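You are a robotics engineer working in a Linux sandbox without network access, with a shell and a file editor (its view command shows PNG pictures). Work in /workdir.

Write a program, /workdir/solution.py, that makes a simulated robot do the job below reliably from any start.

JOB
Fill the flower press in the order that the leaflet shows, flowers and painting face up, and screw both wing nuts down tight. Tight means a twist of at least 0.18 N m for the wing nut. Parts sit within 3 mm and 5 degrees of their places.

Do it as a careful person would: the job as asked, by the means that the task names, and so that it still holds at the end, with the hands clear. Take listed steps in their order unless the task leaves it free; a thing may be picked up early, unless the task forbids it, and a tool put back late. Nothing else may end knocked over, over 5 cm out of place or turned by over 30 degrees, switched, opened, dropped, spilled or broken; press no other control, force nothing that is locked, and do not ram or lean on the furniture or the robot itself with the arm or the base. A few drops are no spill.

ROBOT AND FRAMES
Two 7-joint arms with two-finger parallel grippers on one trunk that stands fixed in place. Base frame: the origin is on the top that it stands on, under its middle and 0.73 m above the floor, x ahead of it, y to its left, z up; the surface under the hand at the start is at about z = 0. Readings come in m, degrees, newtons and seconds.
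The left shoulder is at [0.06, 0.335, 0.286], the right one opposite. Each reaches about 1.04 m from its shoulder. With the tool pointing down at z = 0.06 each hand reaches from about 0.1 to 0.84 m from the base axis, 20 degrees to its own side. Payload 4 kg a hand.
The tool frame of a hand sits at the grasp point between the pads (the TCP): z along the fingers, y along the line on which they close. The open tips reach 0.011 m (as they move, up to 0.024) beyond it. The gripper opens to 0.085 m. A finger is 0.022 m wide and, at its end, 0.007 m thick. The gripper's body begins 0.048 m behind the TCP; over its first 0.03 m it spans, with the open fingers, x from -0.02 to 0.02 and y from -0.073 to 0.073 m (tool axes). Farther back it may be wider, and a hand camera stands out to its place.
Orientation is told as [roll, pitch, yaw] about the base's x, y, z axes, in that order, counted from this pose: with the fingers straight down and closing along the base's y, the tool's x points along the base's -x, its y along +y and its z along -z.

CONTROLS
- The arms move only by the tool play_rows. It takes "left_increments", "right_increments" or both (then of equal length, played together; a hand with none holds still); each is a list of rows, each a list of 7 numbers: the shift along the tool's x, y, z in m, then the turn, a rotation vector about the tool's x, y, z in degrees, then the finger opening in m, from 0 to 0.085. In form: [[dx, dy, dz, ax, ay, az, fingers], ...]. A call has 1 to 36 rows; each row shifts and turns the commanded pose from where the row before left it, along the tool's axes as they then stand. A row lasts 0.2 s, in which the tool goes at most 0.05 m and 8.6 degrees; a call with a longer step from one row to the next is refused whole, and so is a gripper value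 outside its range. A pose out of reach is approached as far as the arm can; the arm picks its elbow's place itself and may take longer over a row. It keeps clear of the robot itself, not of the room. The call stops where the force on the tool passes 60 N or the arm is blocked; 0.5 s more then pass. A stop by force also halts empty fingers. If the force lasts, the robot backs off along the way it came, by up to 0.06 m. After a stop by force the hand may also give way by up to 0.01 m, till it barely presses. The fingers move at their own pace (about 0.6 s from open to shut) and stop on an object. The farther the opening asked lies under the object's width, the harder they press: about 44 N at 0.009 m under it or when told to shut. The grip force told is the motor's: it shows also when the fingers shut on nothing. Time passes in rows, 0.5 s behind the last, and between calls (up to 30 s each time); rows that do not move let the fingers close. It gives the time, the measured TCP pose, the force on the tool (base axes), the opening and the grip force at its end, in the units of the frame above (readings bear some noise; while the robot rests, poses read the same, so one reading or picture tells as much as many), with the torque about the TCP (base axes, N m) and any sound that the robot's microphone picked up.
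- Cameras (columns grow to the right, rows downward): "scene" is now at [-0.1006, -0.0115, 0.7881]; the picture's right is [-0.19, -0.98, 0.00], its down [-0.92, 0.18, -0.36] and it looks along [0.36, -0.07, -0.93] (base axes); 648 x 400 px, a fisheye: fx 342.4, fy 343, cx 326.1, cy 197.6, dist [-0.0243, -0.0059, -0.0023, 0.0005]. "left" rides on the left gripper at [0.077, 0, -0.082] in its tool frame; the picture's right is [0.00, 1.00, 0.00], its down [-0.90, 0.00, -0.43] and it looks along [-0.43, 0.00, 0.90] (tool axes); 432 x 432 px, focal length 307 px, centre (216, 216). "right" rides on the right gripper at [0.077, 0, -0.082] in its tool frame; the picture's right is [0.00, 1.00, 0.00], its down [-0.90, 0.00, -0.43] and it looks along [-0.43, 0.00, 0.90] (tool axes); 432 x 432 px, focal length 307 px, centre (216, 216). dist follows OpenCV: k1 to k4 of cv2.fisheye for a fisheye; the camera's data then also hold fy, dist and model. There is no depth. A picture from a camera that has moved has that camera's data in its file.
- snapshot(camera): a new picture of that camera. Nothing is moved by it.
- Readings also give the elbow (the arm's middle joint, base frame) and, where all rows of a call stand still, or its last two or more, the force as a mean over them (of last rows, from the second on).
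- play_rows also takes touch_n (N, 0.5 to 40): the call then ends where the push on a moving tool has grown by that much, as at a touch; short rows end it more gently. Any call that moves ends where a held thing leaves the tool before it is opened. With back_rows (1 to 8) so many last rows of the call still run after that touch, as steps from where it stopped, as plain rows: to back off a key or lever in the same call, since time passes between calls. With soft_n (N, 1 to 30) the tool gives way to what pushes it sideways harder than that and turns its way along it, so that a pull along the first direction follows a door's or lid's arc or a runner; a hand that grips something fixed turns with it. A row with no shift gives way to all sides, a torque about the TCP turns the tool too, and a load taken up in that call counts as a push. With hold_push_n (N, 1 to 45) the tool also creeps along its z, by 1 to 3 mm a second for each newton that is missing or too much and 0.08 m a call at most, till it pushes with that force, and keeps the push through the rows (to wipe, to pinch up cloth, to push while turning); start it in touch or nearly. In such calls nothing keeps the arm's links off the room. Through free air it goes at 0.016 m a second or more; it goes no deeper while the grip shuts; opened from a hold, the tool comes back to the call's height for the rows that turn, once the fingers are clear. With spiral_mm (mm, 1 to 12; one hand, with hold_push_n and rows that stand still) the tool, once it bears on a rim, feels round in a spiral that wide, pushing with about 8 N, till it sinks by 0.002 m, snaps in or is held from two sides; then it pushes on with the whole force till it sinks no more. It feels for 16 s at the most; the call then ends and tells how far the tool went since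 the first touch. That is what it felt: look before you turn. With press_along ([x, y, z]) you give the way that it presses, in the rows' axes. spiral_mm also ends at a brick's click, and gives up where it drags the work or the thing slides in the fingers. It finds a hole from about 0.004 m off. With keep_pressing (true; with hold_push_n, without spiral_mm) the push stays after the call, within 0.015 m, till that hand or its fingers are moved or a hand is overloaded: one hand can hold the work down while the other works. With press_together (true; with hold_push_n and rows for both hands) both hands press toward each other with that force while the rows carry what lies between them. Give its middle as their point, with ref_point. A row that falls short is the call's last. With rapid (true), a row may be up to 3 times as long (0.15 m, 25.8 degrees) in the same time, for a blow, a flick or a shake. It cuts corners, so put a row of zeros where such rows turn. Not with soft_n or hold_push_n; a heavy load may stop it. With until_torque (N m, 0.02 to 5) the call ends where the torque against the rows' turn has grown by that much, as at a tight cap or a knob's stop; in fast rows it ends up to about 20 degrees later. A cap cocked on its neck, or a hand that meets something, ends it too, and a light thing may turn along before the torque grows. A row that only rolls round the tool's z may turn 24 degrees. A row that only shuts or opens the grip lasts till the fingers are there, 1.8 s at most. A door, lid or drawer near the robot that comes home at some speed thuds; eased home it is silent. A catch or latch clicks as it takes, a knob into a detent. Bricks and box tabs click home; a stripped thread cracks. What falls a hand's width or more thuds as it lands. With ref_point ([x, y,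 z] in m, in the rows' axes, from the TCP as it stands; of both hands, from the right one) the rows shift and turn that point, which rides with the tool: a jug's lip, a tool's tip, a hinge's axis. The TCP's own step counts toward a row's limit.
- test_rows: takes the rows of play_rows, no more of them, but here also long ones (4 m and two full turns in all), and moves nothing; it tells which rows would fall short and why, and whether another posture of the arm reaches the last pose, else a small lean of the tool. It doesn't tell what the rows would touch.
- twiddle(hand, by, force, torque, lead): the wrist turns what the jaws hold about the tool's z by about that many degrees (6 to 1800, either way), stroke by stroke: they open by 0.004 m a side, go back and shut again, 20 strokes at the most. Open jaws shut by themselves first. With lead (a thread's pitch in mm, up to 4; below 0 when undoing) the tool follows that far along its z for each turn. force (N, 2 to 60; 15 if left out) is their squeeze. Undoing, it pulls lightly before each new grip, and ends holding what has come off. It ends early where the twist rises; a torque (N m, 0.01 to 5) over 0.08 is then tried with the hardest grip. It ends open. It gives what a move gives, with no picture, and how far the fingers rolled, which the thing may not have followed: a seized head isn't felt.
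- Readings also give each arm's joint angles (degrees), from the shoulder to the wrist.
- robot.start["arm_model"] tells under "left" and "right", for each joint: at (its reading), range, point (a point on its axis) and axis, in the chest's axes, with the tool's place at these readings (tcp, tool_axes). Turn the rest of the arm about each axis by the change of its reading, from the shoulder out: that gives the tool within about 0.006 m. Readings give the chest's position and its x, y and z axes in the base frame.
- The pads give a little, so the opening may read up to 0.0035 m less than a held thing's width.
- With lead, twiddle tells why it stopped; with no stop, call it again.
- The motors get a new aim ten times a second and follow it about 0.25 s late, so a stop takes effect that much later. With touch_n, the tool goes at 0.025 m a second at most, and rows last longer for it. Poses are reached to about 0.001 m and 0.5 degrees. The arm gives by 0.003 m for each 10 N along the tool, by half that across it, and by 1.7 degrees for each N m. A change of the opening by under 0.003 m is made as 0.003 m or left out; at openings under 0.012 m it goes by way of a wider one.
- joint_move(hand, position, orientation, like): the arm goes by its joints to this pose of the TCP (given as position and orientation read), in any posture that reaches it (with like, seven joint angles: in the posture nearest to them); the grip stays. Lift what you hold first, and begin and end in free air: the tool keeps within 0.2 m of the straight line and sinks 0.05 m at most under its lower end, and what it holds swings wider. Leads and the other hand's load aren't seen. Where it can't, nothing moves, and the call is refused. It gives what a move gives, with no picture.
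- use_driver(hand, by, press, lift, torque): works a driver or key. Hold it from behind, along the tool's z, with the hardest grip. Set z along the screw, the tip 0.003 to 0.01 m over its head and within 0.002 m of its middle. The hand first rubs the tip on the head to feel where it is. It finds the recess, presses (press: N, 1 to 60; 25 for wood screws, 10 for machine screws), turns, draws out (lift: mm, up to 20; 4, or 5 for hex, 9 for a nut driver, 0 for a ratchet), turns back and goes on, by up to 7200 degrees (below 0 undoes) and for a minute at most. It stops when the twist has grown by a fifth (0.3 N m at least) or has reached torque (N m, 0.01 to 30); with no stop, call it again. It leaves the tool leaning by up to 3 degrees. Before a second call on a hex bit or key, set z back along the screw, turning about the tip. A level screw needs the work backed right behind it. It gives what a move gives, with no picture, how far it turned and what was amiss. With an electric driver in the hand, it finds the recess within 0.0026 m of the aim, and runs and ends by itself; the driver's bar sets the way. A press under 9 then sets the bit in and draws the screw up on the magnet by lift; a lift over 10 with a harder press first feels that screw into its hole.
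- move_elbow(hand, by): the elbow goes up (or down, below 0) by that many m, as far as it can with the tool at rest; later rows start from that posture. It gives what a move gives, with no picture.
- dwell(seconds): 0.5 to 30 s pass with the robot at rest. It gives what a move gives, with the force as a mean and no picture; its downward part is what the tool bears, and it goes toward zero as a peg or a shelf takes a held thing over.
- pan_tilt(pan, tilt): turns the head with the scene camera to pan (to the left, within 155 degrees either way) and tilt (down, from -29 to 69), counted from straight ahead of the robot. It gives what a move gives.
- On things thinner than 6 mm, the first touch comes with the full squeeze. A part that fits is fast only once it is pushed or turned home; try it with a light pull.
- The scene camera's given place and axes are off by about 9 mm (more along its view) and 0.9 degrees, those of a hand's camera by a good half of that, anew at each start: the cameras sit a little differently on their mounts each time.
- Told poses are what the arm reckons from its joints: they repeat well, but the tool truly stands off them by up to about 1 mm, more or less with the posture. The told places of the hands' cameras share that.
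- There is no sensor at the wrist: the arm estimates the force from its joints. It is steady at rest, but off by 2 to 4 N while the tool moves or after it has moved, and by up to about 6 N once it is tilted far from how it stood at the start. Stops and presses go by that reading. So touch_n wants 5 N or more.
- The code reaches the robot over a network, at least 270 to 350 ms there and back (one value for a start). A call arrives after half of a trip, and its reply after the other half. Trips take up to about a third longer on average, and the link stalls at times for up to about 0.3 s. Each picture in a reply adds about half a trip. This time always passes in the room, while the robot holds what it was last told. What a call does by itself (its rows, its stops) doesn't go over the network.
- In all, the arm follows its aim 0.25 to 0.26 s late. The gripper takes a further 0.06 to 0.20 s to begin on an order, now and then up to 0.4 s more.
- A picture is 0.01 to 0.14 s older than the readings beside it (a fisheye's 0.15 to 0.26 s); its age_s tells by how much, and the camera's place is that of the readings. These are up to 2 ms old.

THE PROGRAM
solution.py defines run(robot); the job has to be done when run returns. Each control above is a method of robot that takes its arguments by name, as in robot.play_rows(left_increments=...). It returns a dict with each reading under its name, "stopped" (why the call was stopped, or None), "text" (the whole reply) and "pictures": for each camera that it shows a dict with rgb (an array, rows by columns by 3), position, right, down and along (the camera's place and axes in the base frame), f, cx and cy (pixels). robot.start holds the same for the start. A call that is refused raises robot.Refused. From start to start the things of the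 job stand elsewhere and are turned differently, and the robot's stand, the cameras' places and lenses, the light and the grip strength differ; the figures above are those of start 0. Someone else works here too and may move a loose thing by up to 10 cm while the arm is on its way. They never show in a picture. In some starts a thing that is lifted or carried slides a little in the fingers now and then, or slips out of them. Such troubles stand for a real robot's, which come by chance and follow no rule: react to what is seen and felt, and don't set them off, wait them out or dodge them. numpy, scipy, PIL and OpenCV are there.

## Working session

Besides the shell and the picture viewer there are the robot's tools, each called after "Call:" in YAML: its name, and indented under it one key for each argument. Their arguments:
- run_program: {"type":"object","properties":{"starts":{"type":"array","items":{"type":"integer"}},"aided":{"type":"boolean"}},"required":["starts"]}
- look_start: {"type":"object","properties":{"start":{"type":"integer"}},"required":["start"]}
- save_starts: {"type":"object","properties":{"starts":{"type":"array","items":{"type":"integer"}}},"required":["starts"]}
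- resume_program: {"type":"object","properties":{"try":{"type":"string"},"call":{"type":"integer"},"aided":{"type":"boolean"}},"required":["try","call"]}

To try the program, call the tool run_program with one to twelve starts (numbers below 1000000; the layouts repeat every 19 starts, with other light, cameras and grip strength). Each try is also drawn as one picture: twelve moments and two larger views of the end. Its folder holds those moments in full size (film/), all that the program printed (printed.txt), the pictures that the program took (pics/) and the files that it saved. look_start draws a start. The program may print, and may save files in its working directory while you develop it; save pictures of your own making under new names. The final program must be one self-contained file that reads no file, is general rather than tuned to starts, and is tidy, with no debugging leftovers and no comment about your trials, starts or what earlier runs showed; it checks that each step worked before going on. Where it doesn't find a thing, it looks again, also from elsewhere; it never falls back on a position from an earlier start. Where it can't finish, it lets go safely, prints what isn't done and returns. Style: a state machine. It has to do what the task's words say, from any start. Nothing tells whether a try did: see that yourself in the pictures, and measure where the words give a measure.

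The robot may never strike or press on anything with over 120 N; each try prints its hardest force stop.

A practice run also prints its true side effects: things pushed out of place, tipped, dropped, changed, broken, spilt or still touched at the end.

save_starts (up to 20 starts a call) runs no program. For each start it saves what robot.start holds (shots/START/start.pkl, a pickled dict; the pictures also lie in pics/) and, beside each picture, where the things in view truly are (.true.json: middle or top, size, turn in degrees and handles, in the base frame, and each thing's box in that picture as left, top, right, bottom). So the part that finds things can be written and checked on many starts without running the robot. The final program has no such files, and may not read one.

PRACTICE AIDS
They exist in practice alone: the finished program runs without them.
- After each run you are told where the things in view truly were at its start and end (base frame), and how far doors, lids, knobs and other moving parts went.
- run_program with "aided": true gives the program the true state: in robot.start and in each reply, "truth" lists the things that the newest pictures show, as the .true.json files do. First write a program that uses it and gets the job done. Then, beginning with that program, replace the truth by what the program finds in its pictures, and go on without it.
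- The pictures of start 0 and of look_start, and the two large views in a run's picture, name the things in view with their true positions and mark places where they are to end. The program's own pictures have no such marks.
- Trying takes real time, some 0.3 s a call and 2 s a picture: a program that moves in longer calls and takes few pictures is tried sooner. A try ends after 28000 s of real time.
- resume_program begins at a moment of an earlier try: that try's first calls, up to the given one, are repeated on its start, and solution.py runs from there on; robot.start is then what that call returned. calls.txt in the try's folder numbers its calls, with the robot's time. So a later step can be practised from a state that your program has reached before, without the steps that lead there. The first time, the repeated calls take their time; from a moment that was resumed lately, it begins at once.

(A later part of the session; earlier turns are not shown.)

```bash
cd /workdir && sed -n 1,340p src/f_job.py
```

```text
# ---------------------------------------------------------------- the job

TRIES_PER_STEP = 7
RUNNING_PUSH, HOLDING_PUSH = 10, 44     # N
TIGHT = 0.32                # N m; well over what is asked, as the reading is rough
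ROUND_ABOUT = ((0, 0), (0, 0.1), (0, -0.1), (-0.1, 0), (0.1, 0))


class Job:
    """A state machine. Each state is a method that gives the next state, or None at the end."""

    def __init__(self, robot):
        self.robot = robot
        self.arms = (Arm(robot, "left"), Arm(robot, "right"))
        self.leaflet = None
        self.places = {}        # kind: where parts of it were last seen
        self.press = None       # the base's frame; the pictures' heads point along its x
        self.layers = []        # what lies on the base
        self.bare = {WASHER: list(BOLTS), NUT: list(BOLTS)}     # the bolts that still lack one
        self.steps = []         # the parts still to be put on
        self.part = None        # the frame of the part in work, where it was found
        self.origin = None      # and where it lay at first
        self.lost_at = None     # where it may have fallen
        self.grip = None
        self.failed_takes = []  # tool poses from which it couldn't be taken
        self.on_bolt = None     # the frame of the nut that is being screwed down, in that of the press
        self.turning, self.idle_torques = None, [0.08]
        self.trouble, self.troubles = None, 0

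    def run(self):
        state = self.read_leaflet
        while state and self.troubles < TRIES_PER_STEP + 3:
            try:
                state = state()
            except Exception as trouble:
                print(f"{state.__name__}: {trouble}")
                self.trouble, self.troubles = trouble, self.troubles + 1
                state = self.recover
        if self.steps or not self.layers:
            print("Not done:", ", ".join(kind.name for kind in self.steps) or "the whole job")
        else:
            print("The press is filled and both wing nuts are tight.")

    @property
    def kind(self):
        return self.steps[0]

    @property
    def stack(self):
        return sum(kind.size[2] for kind in self.layers)

    # -- looking for things

    def blinds(self):
        return [Box(self.leaflet, (-0.01, -0.22, -0.2), (0.31, 0.22, 0.004))]

    def leaflet_points(self):
        points = grid(np.arange(0, 0.3, 0.015), np.arange(-0.21, 0.211, 0.015))
        return apply(self.leaflet, points).reshape(-1, 3)

    def obstacles(self):
        """Points on the leaflet and on the bolts."""
        bolts = [[x, 0, z] for x in BOLTS for z in np.linspace(0, BOLT_LENGTH, 11)]
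        return np.vstack([self.leaflet_points()] + ([] if self.press is None else [apply(self.press, bolts)]))

    def other(self, arm):
        return self.arms[arm is self.arms[0]]

    def use(self, arm):
        """Makes room for this arm."""
        self.other(arm).park()
        return arm

    def overview(self, pan=0, tilt=54):
        for arm in self.arms:
            arm.park()
        self.robot.pan_tilt(pan=pan, tilt=tilt)
        return View(self.robot.snapshot(camera="scene")["pictures"]["scene"])

    def look_at(self, place, distance=0.26):
        """Has whichever free arm gets there more easily look at this point. Gives that arm, or None."""
        obstacles = self.obstacles()
        options = sorted(((cost + 0.5 * arm.parked + np.linalg.norm(place - arm.shoulder), arm, tool)
                          for arm in self.arms for cost, tool in vantages(arm, place, distance)
                          if np.isfinite(cost) and not arm.holding), key=lambda option: option[0])
        for _, arm, tool in options:
            if not crowding(tool, WIDE_OPEN, obstacles) and self.use(arm).reaches([tool]):
                arm.opening = WIDE_OPEN
                arm.travel(tool, 0.12)
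                arm.look()
                return arm
        return None

    def second_look(self, arm, place):
        """A view of the same point from a little way aside, or None."""
        for yaw, away in itertools.product((90, 270, 180, 0), (0.07, 0.04)):
            tool = shift(*levelled(arm.aim)[:3, :3] @ apply(turn(yaw), [away, 0, 0])) @ arm.aim
            if (np.isfinite(arm.strain(tool)) and not crowding(tool, arm.opening, self.obstacles())
                    and arm.view.moved_to(tool, arm.opening).sees(place[None], border=50)[0] and arm.reaches([tool])):
                arm.go(tool)
                return arm.look()
        return None

    def loose_part(self, arm, kind, place, floors):
        """The frame of the part of this kind that the arm's camera shows nearest to this place, or None."""
        view = arm.view
        frames = sorted((fit.frame for fit in spot_parts(view, kind, self.blinds(), floors)),
                        key=lambda frame: np.linalg.norm(frame[:2, 3] - place[:2]))
        if not floors:
            self.remember(kind, frames, place)
        for frame in frames:
            if floors and (aside := self.second_look(arm, frame[:3, 3])):
                fit = triangulate([view, aside], kind, frame, self.blinds())
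                frame = fit and fit.frame
            if frame is not None and kind.mark:
                frame = head_first(view, frame, kind)
            if frame is not None and not self.is_fixed(kind, frame):
                return frame
        return None

    def is_fixed(self, kind, frame):
        """Whether what was seen is just a picture on the leaflet, or on the press already."""
        if self.blinds()[0].distance(frame[None, :3, 3]) < 0.01:
            return True
        if kind in RINGS:
            return any(apart(frame, self.press @ shift(x)) < 0.006 for x in BOLTS if x not in self.bare[kind])
        return kind is not BASE and self.press is not None and self.lost_at is None and apart(frame, self.press) < 0.03

    def remember(self, kind, frames, looked_at):
        """Notes where parts of a kind were seen; those noted far from here stay."""
        near = [*frames, shift(*looked_at)]
        self.places[kind] = frames + [old for old in self.places.get(kind, [])
                                      if all(apart(old, frame) > 0.05 for frame in near)]

    def search_places(self, kind):
        """Where to look, and on what floors: where it fell or was, where the head sees it, everywhere."""
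        if self.lost_at is not None:
            yield from ((self.lost_at + [x, y, 0], ALL_FLOORS) for x, y in ROUND_ABOUT)
        yield from ((frame[:3, 3], None) for frame in list(self.places.get(kind, [])))
        landmark = BLOCK if kind in RINGS else kind
        yield from ((frame[:3, 3], None) for frame in likely_places(self.overview(), landmark, self.blinds()))
        for index, y in enumerate(np.linspace(0.68, -0.58, 8)):
            yield from ((np.array([x, y, 0.01]), ALL_FLOORS) for x in (0.12, 0.28, 0.44)[::(-1) ** index])

    def find(self, kind):
        """The frame of a loose part of this kind, measured by a hand's camera."""
        for place, floors in self.search_places(kind):
            arm = self.look_at(place)
            frame = arm and self.loose_part(arm, kind, place, floors)
            if frame is not None:
                return frame
        raise Trouble(f"the {kind.name} isn't found")

    # -- getting ready

    def read_leaflet(self):
        for pan, tilt in ((0, 54), (0, 44), (15, 50), (-15, 50)):
            view = self.overview(pan, tilt)
            self.leaflet = find_leaflet(view)
            layers = None if self.leaflet is None else read_order(view, self.leaflet)
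            if layers:
                self.steps = [*layers, WASHER, WASHER, NUT, NUT]
                self.places = {kind: likely_places(view, kind, self.blinds())
                               for kind in (*SHEETS, TOP, BASE, BLOCK)}
                self.places[WASHER], self.places[NUT] = self.places[BLOCK][:2], self.places[BLOCK][:2]
                return self.calibrate_cameras
        raise Trouble("the leaflet can't be read")

    def calibrate_cameras(self):
        """Each hand looks at the sheets on its side from all round, which shows how its camera sits."""
        for arm in self.arms:
            if arm.table is not None:
                continue
            sheets = [frame[:3, 3] for kind in SHEETS for frame in self.places[kind][:4 if kind is PAD else 1]]
            if not sheets:
                self.steps = []
                raise Trouble("no sheets are seen")
            outer = max(sheets, key=lambda place: arm.side * place[1])
            own = [place for place in sheets if np.linalg.norm(place - outer) < (0.2, 0.3, 0.12)[self.troubles % 3]]
            away = np.mean(own, 0)[:2] - arm.shoulder[:2]
            middle = arm.shoulder[:2] + unit(away) * np.clip(np.linalg.norm(away), 0.23, 0.55)
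            views = []
            for aside, height, twist, pitch in ((0.06, 0.18, 15, 0), (-0.06, 0.18, 85, 0), (0.06, 0.18, 155, 0),
                                                (-0.06, 0.18, 225, 0), (0.06, 0.15, 120, 0), (-0.06, 0.12, 15, 20)):
                tool = arm.twisted(middle[0], middle[1] + arm.side * aside, height, twist, pitch)
                self.use(arm).go(arm.clear_of_shoulder(tool))
                views.append(arm.look())
            result = calibrate(views, self.blinds())
            if result is None:
                raise Trouble(f"the {arm.name} camera's views don't agree")
            arm.mount, found = result
            arm.table = np.median([view.table for view in views], 0)
            for kind in {kind for kind, _ in found}:
                frames = [frame for other, frame in found if other is kind]
                if kind.mark:
                    ways = [head_first(view, frames[0], kind) for view in views]
                    frames = [way for way in ways if way is not None][:1] or frames
                self.remember(kind, frames, frames[0][:3, 3])
        return self.find_press

    def find_press(self):
        """Finds the base, and settles which way the pictures' heads are to point on it."""
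        self.places[TOP] = [self.find(TOP)]
        self.press = self.find(BASE)

        def effort(yaw):
            return sum(min([grip.cost for grip in self.grips(kind, self.places[kind][0], [turn(yaw)])] + [20])
                       for kind in (*BLOTTERS, TOP) if self.places[kind])
        self.press = self.press @ turn(min((0, 180), key=effort))
        return self.next_step

    # -- choosing a grip

    def grips(self, kind, part, targets):
        """The ways to take this part to one of these targets that the arms can reach, the best first."""
        obstacles, found = self.obstacles(), []
        for arm, (cost, hold) in itertools.product(self.arms, list(holds_on(kind, part))):
            cost += arm.strain(part @ hold) + 2 * sum(
                apart(failed, part @ hold) < 0.012 and abs(failed[:3, 1] @ (part @ hold)[:3, 1]) > 0.9
                for failed in self.failed_takes)
            if kind in RINGS and np.isfinite(cost):
                above = camera_over(raised(part @ hold, 0.07), part[:3, 3])
                cost += min(arm.strain(above), 3) / 2 + crowding(above, WIDE_OPEN, obstacles)
            if np.isfinite(cost):
                cost += crowding(part @ hold, kind.size[1] + 0.014, obstacles) + apart(part, pose(position=arm.shoulder))
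                for target in targets:
                    placing = self.placed(kind, target) @ hold
                    found.append(Grip(arm, hold, target, cost + apart(part, placing)
                                      + arm.strain(placing) + arm.strain(raised(placing, 0.07))))
        return sorted((grip for grip in found if np.isfinite(grip.cost)), key=lambda grip: grip.cost)

    def placed(self, kind=None, target=None):
        """The frame that a part, by default the one in work, is to have on the press."""
        kind, target = kind or self.kind, self.grip.target if target is None else target
        under = self.stack + (WASHER.size[2] if kind is NUT else 0)
        return raised(levelled(self.press) @ target, under + kind.size[2])

    def next_step(self):
        self.origin, self.lost_at, self.failed_takes, self.troubles = None, None, [], 0
        return self.find_part if self.steps else self.finish

    def find_part(self):
        self.part = self.find(self.kind)
        if self.origin is None:
            self.origin = self.part
        return self.plan

    def targets(self):
        """Sets of places on the press that would do for the part in work, in the order of choice."""
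        if self.kind in RINGS:
            bolts = sorted(self.bare[self.kind], key=lambda x: column_room(apply(self.press, [x, 0, 0])))
            return [[shift(x) @ turn(yaw) for yaw in range(0, 360, 30)] for x in bolts]
        return [[turn(0)], [turn(180)]] if self.kind.mark else [[turn(0), turn(180)]]

    def plan(self):
        for targets in self.targets():
            for self.grip in self.grips(self.kind, self.part, targets)[:20]:
                taking, placing = self.part @ self.grip.hold, self.placed() @ self.grip.hold
                if self.use(self.grip.arm).reaches([raised(taking, 0.09), taking, raised(taking, 0.09),
                                                    raised(placing, 0.09), placing]):
                    return self.approach
        raise Trouble(f"no arm can take the {self.kind.name} to the press")

    # -- picking up

    def approach(self):
        arm, kind = self.grip.arm, self.kind
        arm.opening = kind.size[1] + 0.014
        tool = raised(self.part @ self.grip.hold, 0.07 if kind in RINGS else 0.085)
        arm.travel(arm.clear_of_shoulder(camera_over(tool, self.part[:3, 3])) if kind in RINGS else tool, 0.12)
        fit = measure_part([arm.look()], kind, self.part, self.blinds())
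        if fit is None or apart(fit.frame, self.part) > 0.008:
            raise Trouble(f"the {kind.name} isn't where it was")
        if has_fallen(kind, self.part) and (aside := self.second_look(arm, fit.frame[:3, 3])):
            fit = measure_part([fit.matches[0].view, aside], kind, self.part, self.blinds()) or fit
        self.part = same_way(fit.frame, self.part)
        return self.take

    def take(self):
        arm, kind = self.grip.arm, self.kind
        width, taking = kind.size[1], self.part @ self.grip.hold
        from_above, fallen = arm.view, has_fallen(kind, self.part)
        self.failed_takes.append(taking)
        arm.go(at_height(taking, min(arm.aim[2, 3], taking[2, 3] + 0.07)), raised(taking, 0.016))
        # The fingertips reach farther as they shut. Beside a fallen part they first feel for the floor.
        growth = tip_reach(width) - tip_reach(arm.opening)
        if arm.feel(raised(taking, -growth - 0.002), pace=0.002) if fallen else arm.feel(taking):
            if arm.aim[2, 3] + growth > taking[2, 3] + 0.002:
                raise Trouble(f"a finger has met something beside the {kind.name}")
            arm.hop(at_height(taking, arm.aim[2, 3] + growth + 0.0002))
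        if kind in RINGS:
            # A second view tells how deep the ring will sit in the fingers.
            fit = fit_outline([from_above, arm.look()], part_model(kind), self.part,
                              play(0.002, 0.002, 0.3, 0.3), (5, 3, 2, 2))
            if not shows_held(kind, fit):
                raise Trouble(f"the {kind.name} isn't between the fingers")
            self.part = fit.frame
        self.grip.hold = inverse(self.part) @ arm.aim
        arm.set_fingers(0 if kind is NUT else width - 0.004)
        if not (arm.grips() and -0.0045 < arm.reading("grip_width") - width < 0.003):
            raise Trouble(f"the fingers have missed the {kind.name}")
        arm.holding, self.failed_takes = True, []
        self.remember(kind, [], self.part[:3, 3])
        arm.go(raised(arm.aim, 0.008), pace=0.008)
        return self.carry_ring if kind in RINGS else self.carry

    # -- putting on

    def measure_hold(self, view):
        """Measures how the part sits in the fingers; gives its frame."""
        guess = view.tool @ inverse(self.grip.hold)
        attempts = ((play(0.004, 0.003, 5, 2), (7, 4, 2.5, 2)), (play(0.015, 0.01, 15, 4), (30, 20, 12, 7, 4, 2.5, 2)))
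        if self.kind in RINGS:
            attempts = ((play(0.002, 0.0003, 1, 0.3), (5, 3, 2, 2)), (play(0.005, 0.002, 10, 0.3), (14, 9, 5, 3, 2)))
        for slack, reaches in attempts:
            fit = fit_outline([view], part_model(self.kind), guess, slack, reaches)
            if shows_held(self.kind, fit):
                self.grip.hold = inverse(fit.frame) @ view.tool
                return fit.frame
        raise Trouble(f"the {self.kind.name} can't be made out in the fingers")

    def measure_press(self, views):
        """Measures the base anew; tells whether it was found near where it stood."""
        guess = at_height(levelled(self.press), BASE.size[2])
        fits = [fit_outline([view], press_model(self.stack, self.bare[NUT]), guess, play(0.005, 0.002, 0.25, 3))
                for view in views]
        frames = [fit.frame for fit in fits if shows_press(fit)]
        if frames:
            self.press = nudged(frames[0], step_between(frames[0], frames[-1]) / 2)
        return bool(frames)

    def carry(self):
        """Brings the part beside the press, where one picture shows both, on either side."""
        arm, views = self.grip.arm, []
        for tool in side_looks(self.grip, self.kind, self.placed(), self.press,
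                               press_model(self.stack, self.bare[NUT])):
            arm.travel(tool, tool[2, 3])
            views.append(arm.look())
```

```bash
cd /workdir && sed -n 340,660p src/f_job.py
```

```text
            views.append(arm.look())
            views[-1].blinds.append(slab(self.measure_hold(views[-1]), self.kind.size, 0.002))
        if not self.measure_press(views):
            raise PressMoved()
        return self.line_up

    def carry_ring(self):
        """Brings a washer or nut to the press and measures its bolt's tip from two sides."""
        arm, x = self.grip.arm, self.grip.bolt
        tool = at_height(self.placed(), CARRY_HEIGHT) @ self.grip.hold
        looks = next((pair for pair in bolt_looks(arm, tool, apply(self.press, [x, 0, BOLT_LENGTH]))[:6]
                      if arm.reaches(pair)), None)
        if looks is None:
            raise Trouble("the bolt can't be looked at")
        views = []
        for look in looks:
            arm.travel(look, look[2, 3])
            views.append(arm.look())
            views[-1].blinds.append(slab(self.measure_hold(views[-1]), self.kind.size, 0.002))
        board = measure_board(views, [raised(self.press, self.stack)])
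        foot = None if board is None else measure_bolt(views, board @ shift(x, 0, -self.stack), self.stack)
        if foot is None:
            raise PressMoved()
        self.press = foot @ shift(-x)
        return self.line_up

    def miss(self, held, wanted):
        """How far the held part's holes are off their places, seen from above."""
        holes = [[x, 0, -self.kind.size[2]] for x in ((0,) if self.kind in RINGS else BOLTS)]
        return np.linalg.norm((apply(held, holes) - apply(wanted, holes))[:, :2], axis=1).max()

    def line_up(self):
        arm = self.grip.arm
        over = at_height(self.placed(), self.press[2, 3] + BOLT_LENGTH + 0.004 + self.kind.size[2])
        arm.go(raised(over @ self.grip.hold, 0.015), over @ self.grip.hold)
        for _ in range(6):
            held = self.measure_hold(arm.look())
            if self.miss(held, over) < (0.00045 if self.kind in RINGS else 0.0006) and slope(held) < 1.5:
                break
            arm.hop(nudged(arm.aim, 0.7 * step_between(arm.aim, over @ self.grip.hold)))
        return self.set_nut if self.kind is NUT else self.thread

    def thread(self):
        """Lowers the part over the bolts' tips, and sees that they haven't pushed it askew."""
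        arm, hold = self.grip.arm, self.grip.hold
        touched = arm.feel(raised(arm.aim, -0.004 - self.kind.size[2] - (0.001 if self.kind is WASHER else 0.004)))
        self.measure_hold(arm.look())
        moved = step_between(inverse(hold), inverse(self.grip.hold))
        if touched or np.linalg.norm(moved[3:5]) > np.radians(2) or abs(moved[2]) > 0.002:
            raise Trouble(f"the {self.kind.name} has met a bolt's tip")
        return self.lay_down

    def lay_down(self):
        arm, kind = self.grip.arm, self.kind
        gap = tips_below(kind, self.grip.hold) + 0.0012
        goal = at_height(arm.aim, (self.placed() @ self.grip.hold)[2, 3] + gap)
        if arm.feel(goal) and arm.aim[2, 3] > goal[2, 3] + 0.004:
            raise Trouble(f"the {kind.name} sticks on the bolts")
        arm.set_fingers(kind.size[1] + 0.014)
        arm.go(raised(arm.aim, 0.09))
        return self.check_place

    def check_place(self):
        if not lies_on_press(self.grip.arm.look(), self.kind, self.placed(), self.press):
            raise Lost(f"the {self.kind.name} isn't seen in its place")
        return self.note_placed

    def note_placed(self):
        if self.kind is WASHER:
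            self.bare[WASHER].remove(self.grip.bolt)
        else:
            self.layers.append(self.kind)
        self.steps.pop(0)
        return self.next_step

    def set_nut(self):
        """Lowers the nut till the bolt, which enters its bore a little way, bears it."""
        arm, bolt = self.grip.arm, self.grip.bolt
        arm.feel(raised(arm.aim, -0.014))
        nut = inverse(self.press) @ self.measure_hold(arm.look())
        seat = shift(bolt, 0, BOLT_LENGTH - NUT_ENTRY + NUT.size[2]) @ turn(heading(nut))
        if not -0.004 < nut[2, 3] - seat[2, 3] < 0.0015:
            raise Trouble("the nut doesn't go onto the bolt")
        self.bare[NUT].remove(bolt)
        self.on_bolt = seat
        return self.make_room

    def make_room(self):
        """Slides the press lengthwise by the nut, if a column is too near for turning it, and lets go."""
        arm, start = self.grip.arm, self.grip.arm.aim
        shifts = [shift(*-np.sign(self.grip.bolt) * by * self.press[:3, 0]) for by in np.arange(0, 0.041, 0.005)]
        if column_room(self.nut[:3, 3]) < TURNING_ROOM - 0.01:
            best = max(shifts, key=lambda move: min(TURNING_ROOM, column_room((move @ self.nut)[:3, 3])))
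            arm.feel(best @ start)
            self.press = shift(*(arm.aim - start)[:2, 3]) @ self.press
        arm.set_fingers(NUT.size[1] + 0.014)
        arm.go(raised(arm.aim, 0.04))
        return self.plan_turning

    # -- screwing down

    @property
    def nut(self):
        """The frame of the nut that is being screwed down."""
        return self.press @ self.on_bolt

    @property
    def gap(self):
        """How high that nut stands above its washer."""
        return self.on_bolt[2, 3] - NUT.size[2] - WASHER.size[2] - self.stack

    def stops(self, arm):
        """Ways for this arm to go and stand as a stop for the press, with their costs; the best first."""
        far_nut = circle_edge((-self.grip.bolt, 0, BOLT_LENGTH + 0.008), NUT.size[0] / 2, FACE_EDGE, "").point
        obstacles = np.vstack([self.leaflet_points(), swept_by_hand(self.nut), apply(self.press, far_nut)])
        poses = stop_poses(arm, raised(self.press, self.stack), self.grip.bolt, obstacles)
        for cost, tool in sorted(poses, key=lambda option: option[0]):
            way = [raised(tool, 0.03) @ shift(z=-0.08), raised(tool, 0.03), tool]
            if all(clearance(each, 0, obstacles) > 0.005 for each in arm.path(way, 0.03, arm.parking)):
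                yield cost, way

    def plan_turning(self):
        """Chooses an arm, and a half turn that it can make over the nut, and goes there."""
        stop_cost = {arm: next((cost for cost, _ in self.stops(self.other(arm))), 4) for arm in self.arms}
        options = [option for arm in self.arms for option in sweeps(arm, self.nut, self.leaflet_points())]
        for _, turning, tools in sorted(options, key=lambda option: option[0] + stop_cost[option[1].arm]):
            arm = self.use(turning.arm)
            if arm.reaches([at_height(tools[0], 0.13), *tools]):
                arm.opening = WING_OPENING
                arm.travel(raised(tools[0], OVER_WINGS), 0.13)
                self.turning = turning
                self.roll_to(0)
                return self.inspect_nut
        raise Trouble("no arm can turn the nut")

    @property
    def stroke_left(self):
        return (heading(self.turning.arm.aim @ TOOL_DOWN) - self.turning.end + 90) % 360 - 90

    def rolling(self, first, last):
        """Tool poses above the wings, from so many degrees before a stroke's end to so many."""
        return [over_nut(self.nut, self.turning.end + back, OVER_WINGS)
                for back in np.linspace(first, last, int(abs(last - first) / 40) + 2)]

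    def roll_to(self, back, *then):
        self.turning.arm.go(*self.rolling(self.stroke_left, back)[1:], *then)

    def inspect_nut(self):
        """Measures the nut and the press from two sides, before and after rolling the hand back."""
        arm, bolt = self.turning.arm, self.grip.bolt
        views = [arm.look()]
        self.roll_to(min(180, self.turning.span))
        views.append(arm.look())
        for view in views:
            view.blinds += hand_boxes(self.other(arm).aim, 0)
        nut = measure_nut(views, self.nut)
        foot = self.press @ shift(bolt) if nut is None else upright_at(nut, self.press)
        board = measure_board(views, [foot @ turn(yaw) @ shift(-bolt, 0, self.stack) for yaw in range(16, -44, -4)])
        if board is not None and nut is None and self.gap > 0.005 and measure_bolt(views, foot, self.stack) is not None:
            self.on_bolt = None
            self.bare[NUT].append(bolt)
            raise Lost("the nut has come off its bolt")
        if board is None or nut is None:
            raise PressMoved()
        self.on_bolt = self.on_bolt @ turn(heading(self.press) - heading(board))
        self.press = at_height(upright_at(nut, board), BASE.size[2]) @ shift(-bolt)
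        if self.turning.tight:
            return self.leave_nut
        return self.steady_press if self.turning.way_out is None else self.pinch_wings

    def steady_press(self):
        """Stands the other hand's fingers beside the far end of the press, if it can get there."""
        arm = self.other(self.turning.arm)
        self.turning.way_out = []
        for _, way in itertools.islice(self.stops(arm), 16):
            if arm.reaches(way):
                arm.set_fingers(0)
                self.turning.way_out = way[1::-1]
                arm.go(*way[:2])
                if arm.feel(way[2]):
                    raise PressMoved()
                if not self.turning.arm.reaches(self.rolling(self.turning.span, 0)):
                    self.withdraw_stop()
                break
        return self.pinch_wings

    def pinch_wings(self):
        """Takes the wings just above the hub and the bolt's tip, which will bear the fingertips.

        Where the hand can't roll back far enough, the shutting fingers bring the wings round.
        """
        arm, end = self.turning.arm, self.turning.end
        self.turning.stroke = 10 + (heading(self.nut) - end - 10) % 180
        back = min(self.turning.span, self.turning.stroke)
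        above = 0.002 + max(0.0, self.press[2, 3] + BOLT_LENGTH - self.nut[2, 3])
        self.roll_to(back, over_nut(self.nut, end + back, above))
        arm.set_fingers(0)
        if not 0.0015 < arm.reading("grip_width") < 0.008:
            raise Trouble("the fingers have missed the nut's wings")
        return self.tighten if self.gap < 0.0017 else self.run_down

    def run_down(self):
        """One stroke with the nut well above its washer."""
        arm = self.turning.arm
        arm.roll(0, RUNNING_PUSH)
        for step in [self.stroke_left / 2] * 2:
            self.idle_torques.append(arm.roll(step, RUNNING_PUSH))
        return self.end_stroke

    def tighten(self):
        """One stroke in steps, till the torque is there. Without a stop, a firm push holds the press."""
        arm, torques = self.turning.arm, []
        push = RUNNING_PUSH if self.turning.way_out else HOLDING_PUSH
        idle = np.clip(np.mean(self.idle_torques), 0.0, 0.15)
        arm.roll(0, push)
        while self.stroke_left > 3 and not self.turning.tight:
            step = 10 if max(torques[-2:], default=1) > 0.17 else 30
            torques.append(arm.roll(min(step, self.stroke_left), push) - idle)
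            self.turning.tight = len(torques) > 2 and np.mean(torques[-3:]) > TIGHT
        if max(torques[-2:]) > 0.17:
            arm.roll(-6, push)      # lets the fingers' pads unwind
        return self.end_stroke

    def end_stroke(self):
        """Reckons how far the nut has come down, and lets go of it."""
        arm, turned = self.turning.arm, self.turning.stroke - self.stroke_left
        self.on_bolt = self.on_bolt @ turn(-turned) @ shift(z=-THREAD_PITCH * turned / 360)
        arm.roll(0, 2)
        arm.set_fingers(WING_OPENING)
        self.roll_to(self.stroke_left)
        if self.gap < -0.004 and not self.turning.tight:
            self.troubles = TRIES_PER_STEP
            raise Trouble("the nut doesn't get tight")
        return self.inspect_nut

    def leave_nut(self):
        if self.gap > 0.002:
            raise Trouble("the nut has jammed above its washer")
        self.withdraw_stop()
        self.on_bolt = None
        self.steps.pop(0)
        return self.next_step

    def withdraw_stop(self):
        if self.turning and self.turning.way_out:
            arm, way = self.other(self.turning.arm), self.turning.way_out
            self.turning.way_out = []
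            arm.go(*way)
            arm.park()

    # -- troubles

    def recover(self):
        """Brings the hands up into free air and chooses how to go on."""
        if isinstance(self.trouble, Lost):
            self.lost_at = at_height(self.grip.arm.aim @ inverse(self.grip.hold), 0.02)[:3, 3]
        self.withdraw_stop()
        for arm in self.arms:
            if not arm.parked:
                arm.holding = arm.holding and arm.grips()
                if not arm.holding:
                    arm.set_fingers(max(arm.opening, arm.reading("grip_width") + 0.012))
                arm.go(at_height(arm.aim, max(arm.aim[2, 3], 0.15)))
        if self.troubles >= TRIES_PER_STEP or not isinstance(self.trouble, (PressMoved, Lost)):
            return self.go_on
        return self.survey_press

    def survey_press(self):
        """Finds the press anew, and sees whether a lost part lies in its place after all."""
        top, lost = (self.layers or [BASE])[-1], isinstance(self.trouble, Lost)
        tops = [(top, self.stack)]
        if lost and self.kind not in RINGS:
            tops.append((self.kind, self.stack + self.kind.size[2]))
        for aside in ROUND_ABOUT[:1] if lost else ROUND_ABOUT:
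            arm = self.look_at(self.press[:3, 3] + [*aside, self.stack], 0.22 if lost else 0.3)
            frames = [spot_press(arm.view, *each, self.bare[NUT], self.blinds()) for each in tops if arm]
            frames = [frame for frame in frames if frame is not None]
            if frames:
                self.press = same_way(frames[0], self.press)
                break
        if lost and arm and self.kind is not NUT and lies_on_press(arm.view, self.kind, self.placed(), self.press):
            return self.note_placed
        return self.go_on

    def go_on(self):
        giving_up = self.troubles >= TRIES_PER_STEP
        if any(arm.holding for arm in self.arms):
            self.use(self.grip.arm)
            if giving_up or (self.kind not in RINGS and self.troubles == 3):
                return self.put_back
            return self.carry_ring if self.kind in RINGS else self.carry
        if giving_up:
            return self.finish
        if self.press is None:
            return self.calibrate_cameras if self.steps else self.read_leaflet
        return self.find_part if self.on_bolt is None else self.plan_turning

    def put_back(self):
        """Lays the held part down where it was found."""
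        arm = self.grip.arm
        options = [levelled(self.origin) @ turn(yaw) @ self.grip.hold for yaw in (0, 180)]
        goal = min(options, key=arm.strain)
        if np.isfinite(arm.strain(goal)):
            arm.travel(raised(goal, 0.03), CARRY_HEIGHT + 0.03)
        arm.feel(at_height(arm.aim, (shift(z=self.kind.size[2]) @ self.grip.hold)[2, 3]))
        self.lost_at = (arm.aim @ inverse(self.grip.hold))[:3, 3]
        arm.set_fingers(self.kind.size[1] + 0.014)
        arm.go(raised(arm.aim, 0.1))
        return self.go_on

    def finish(self):
        for arm in self.arms:
            arm.park()


def run(robot):
    Job(robot).run()
```

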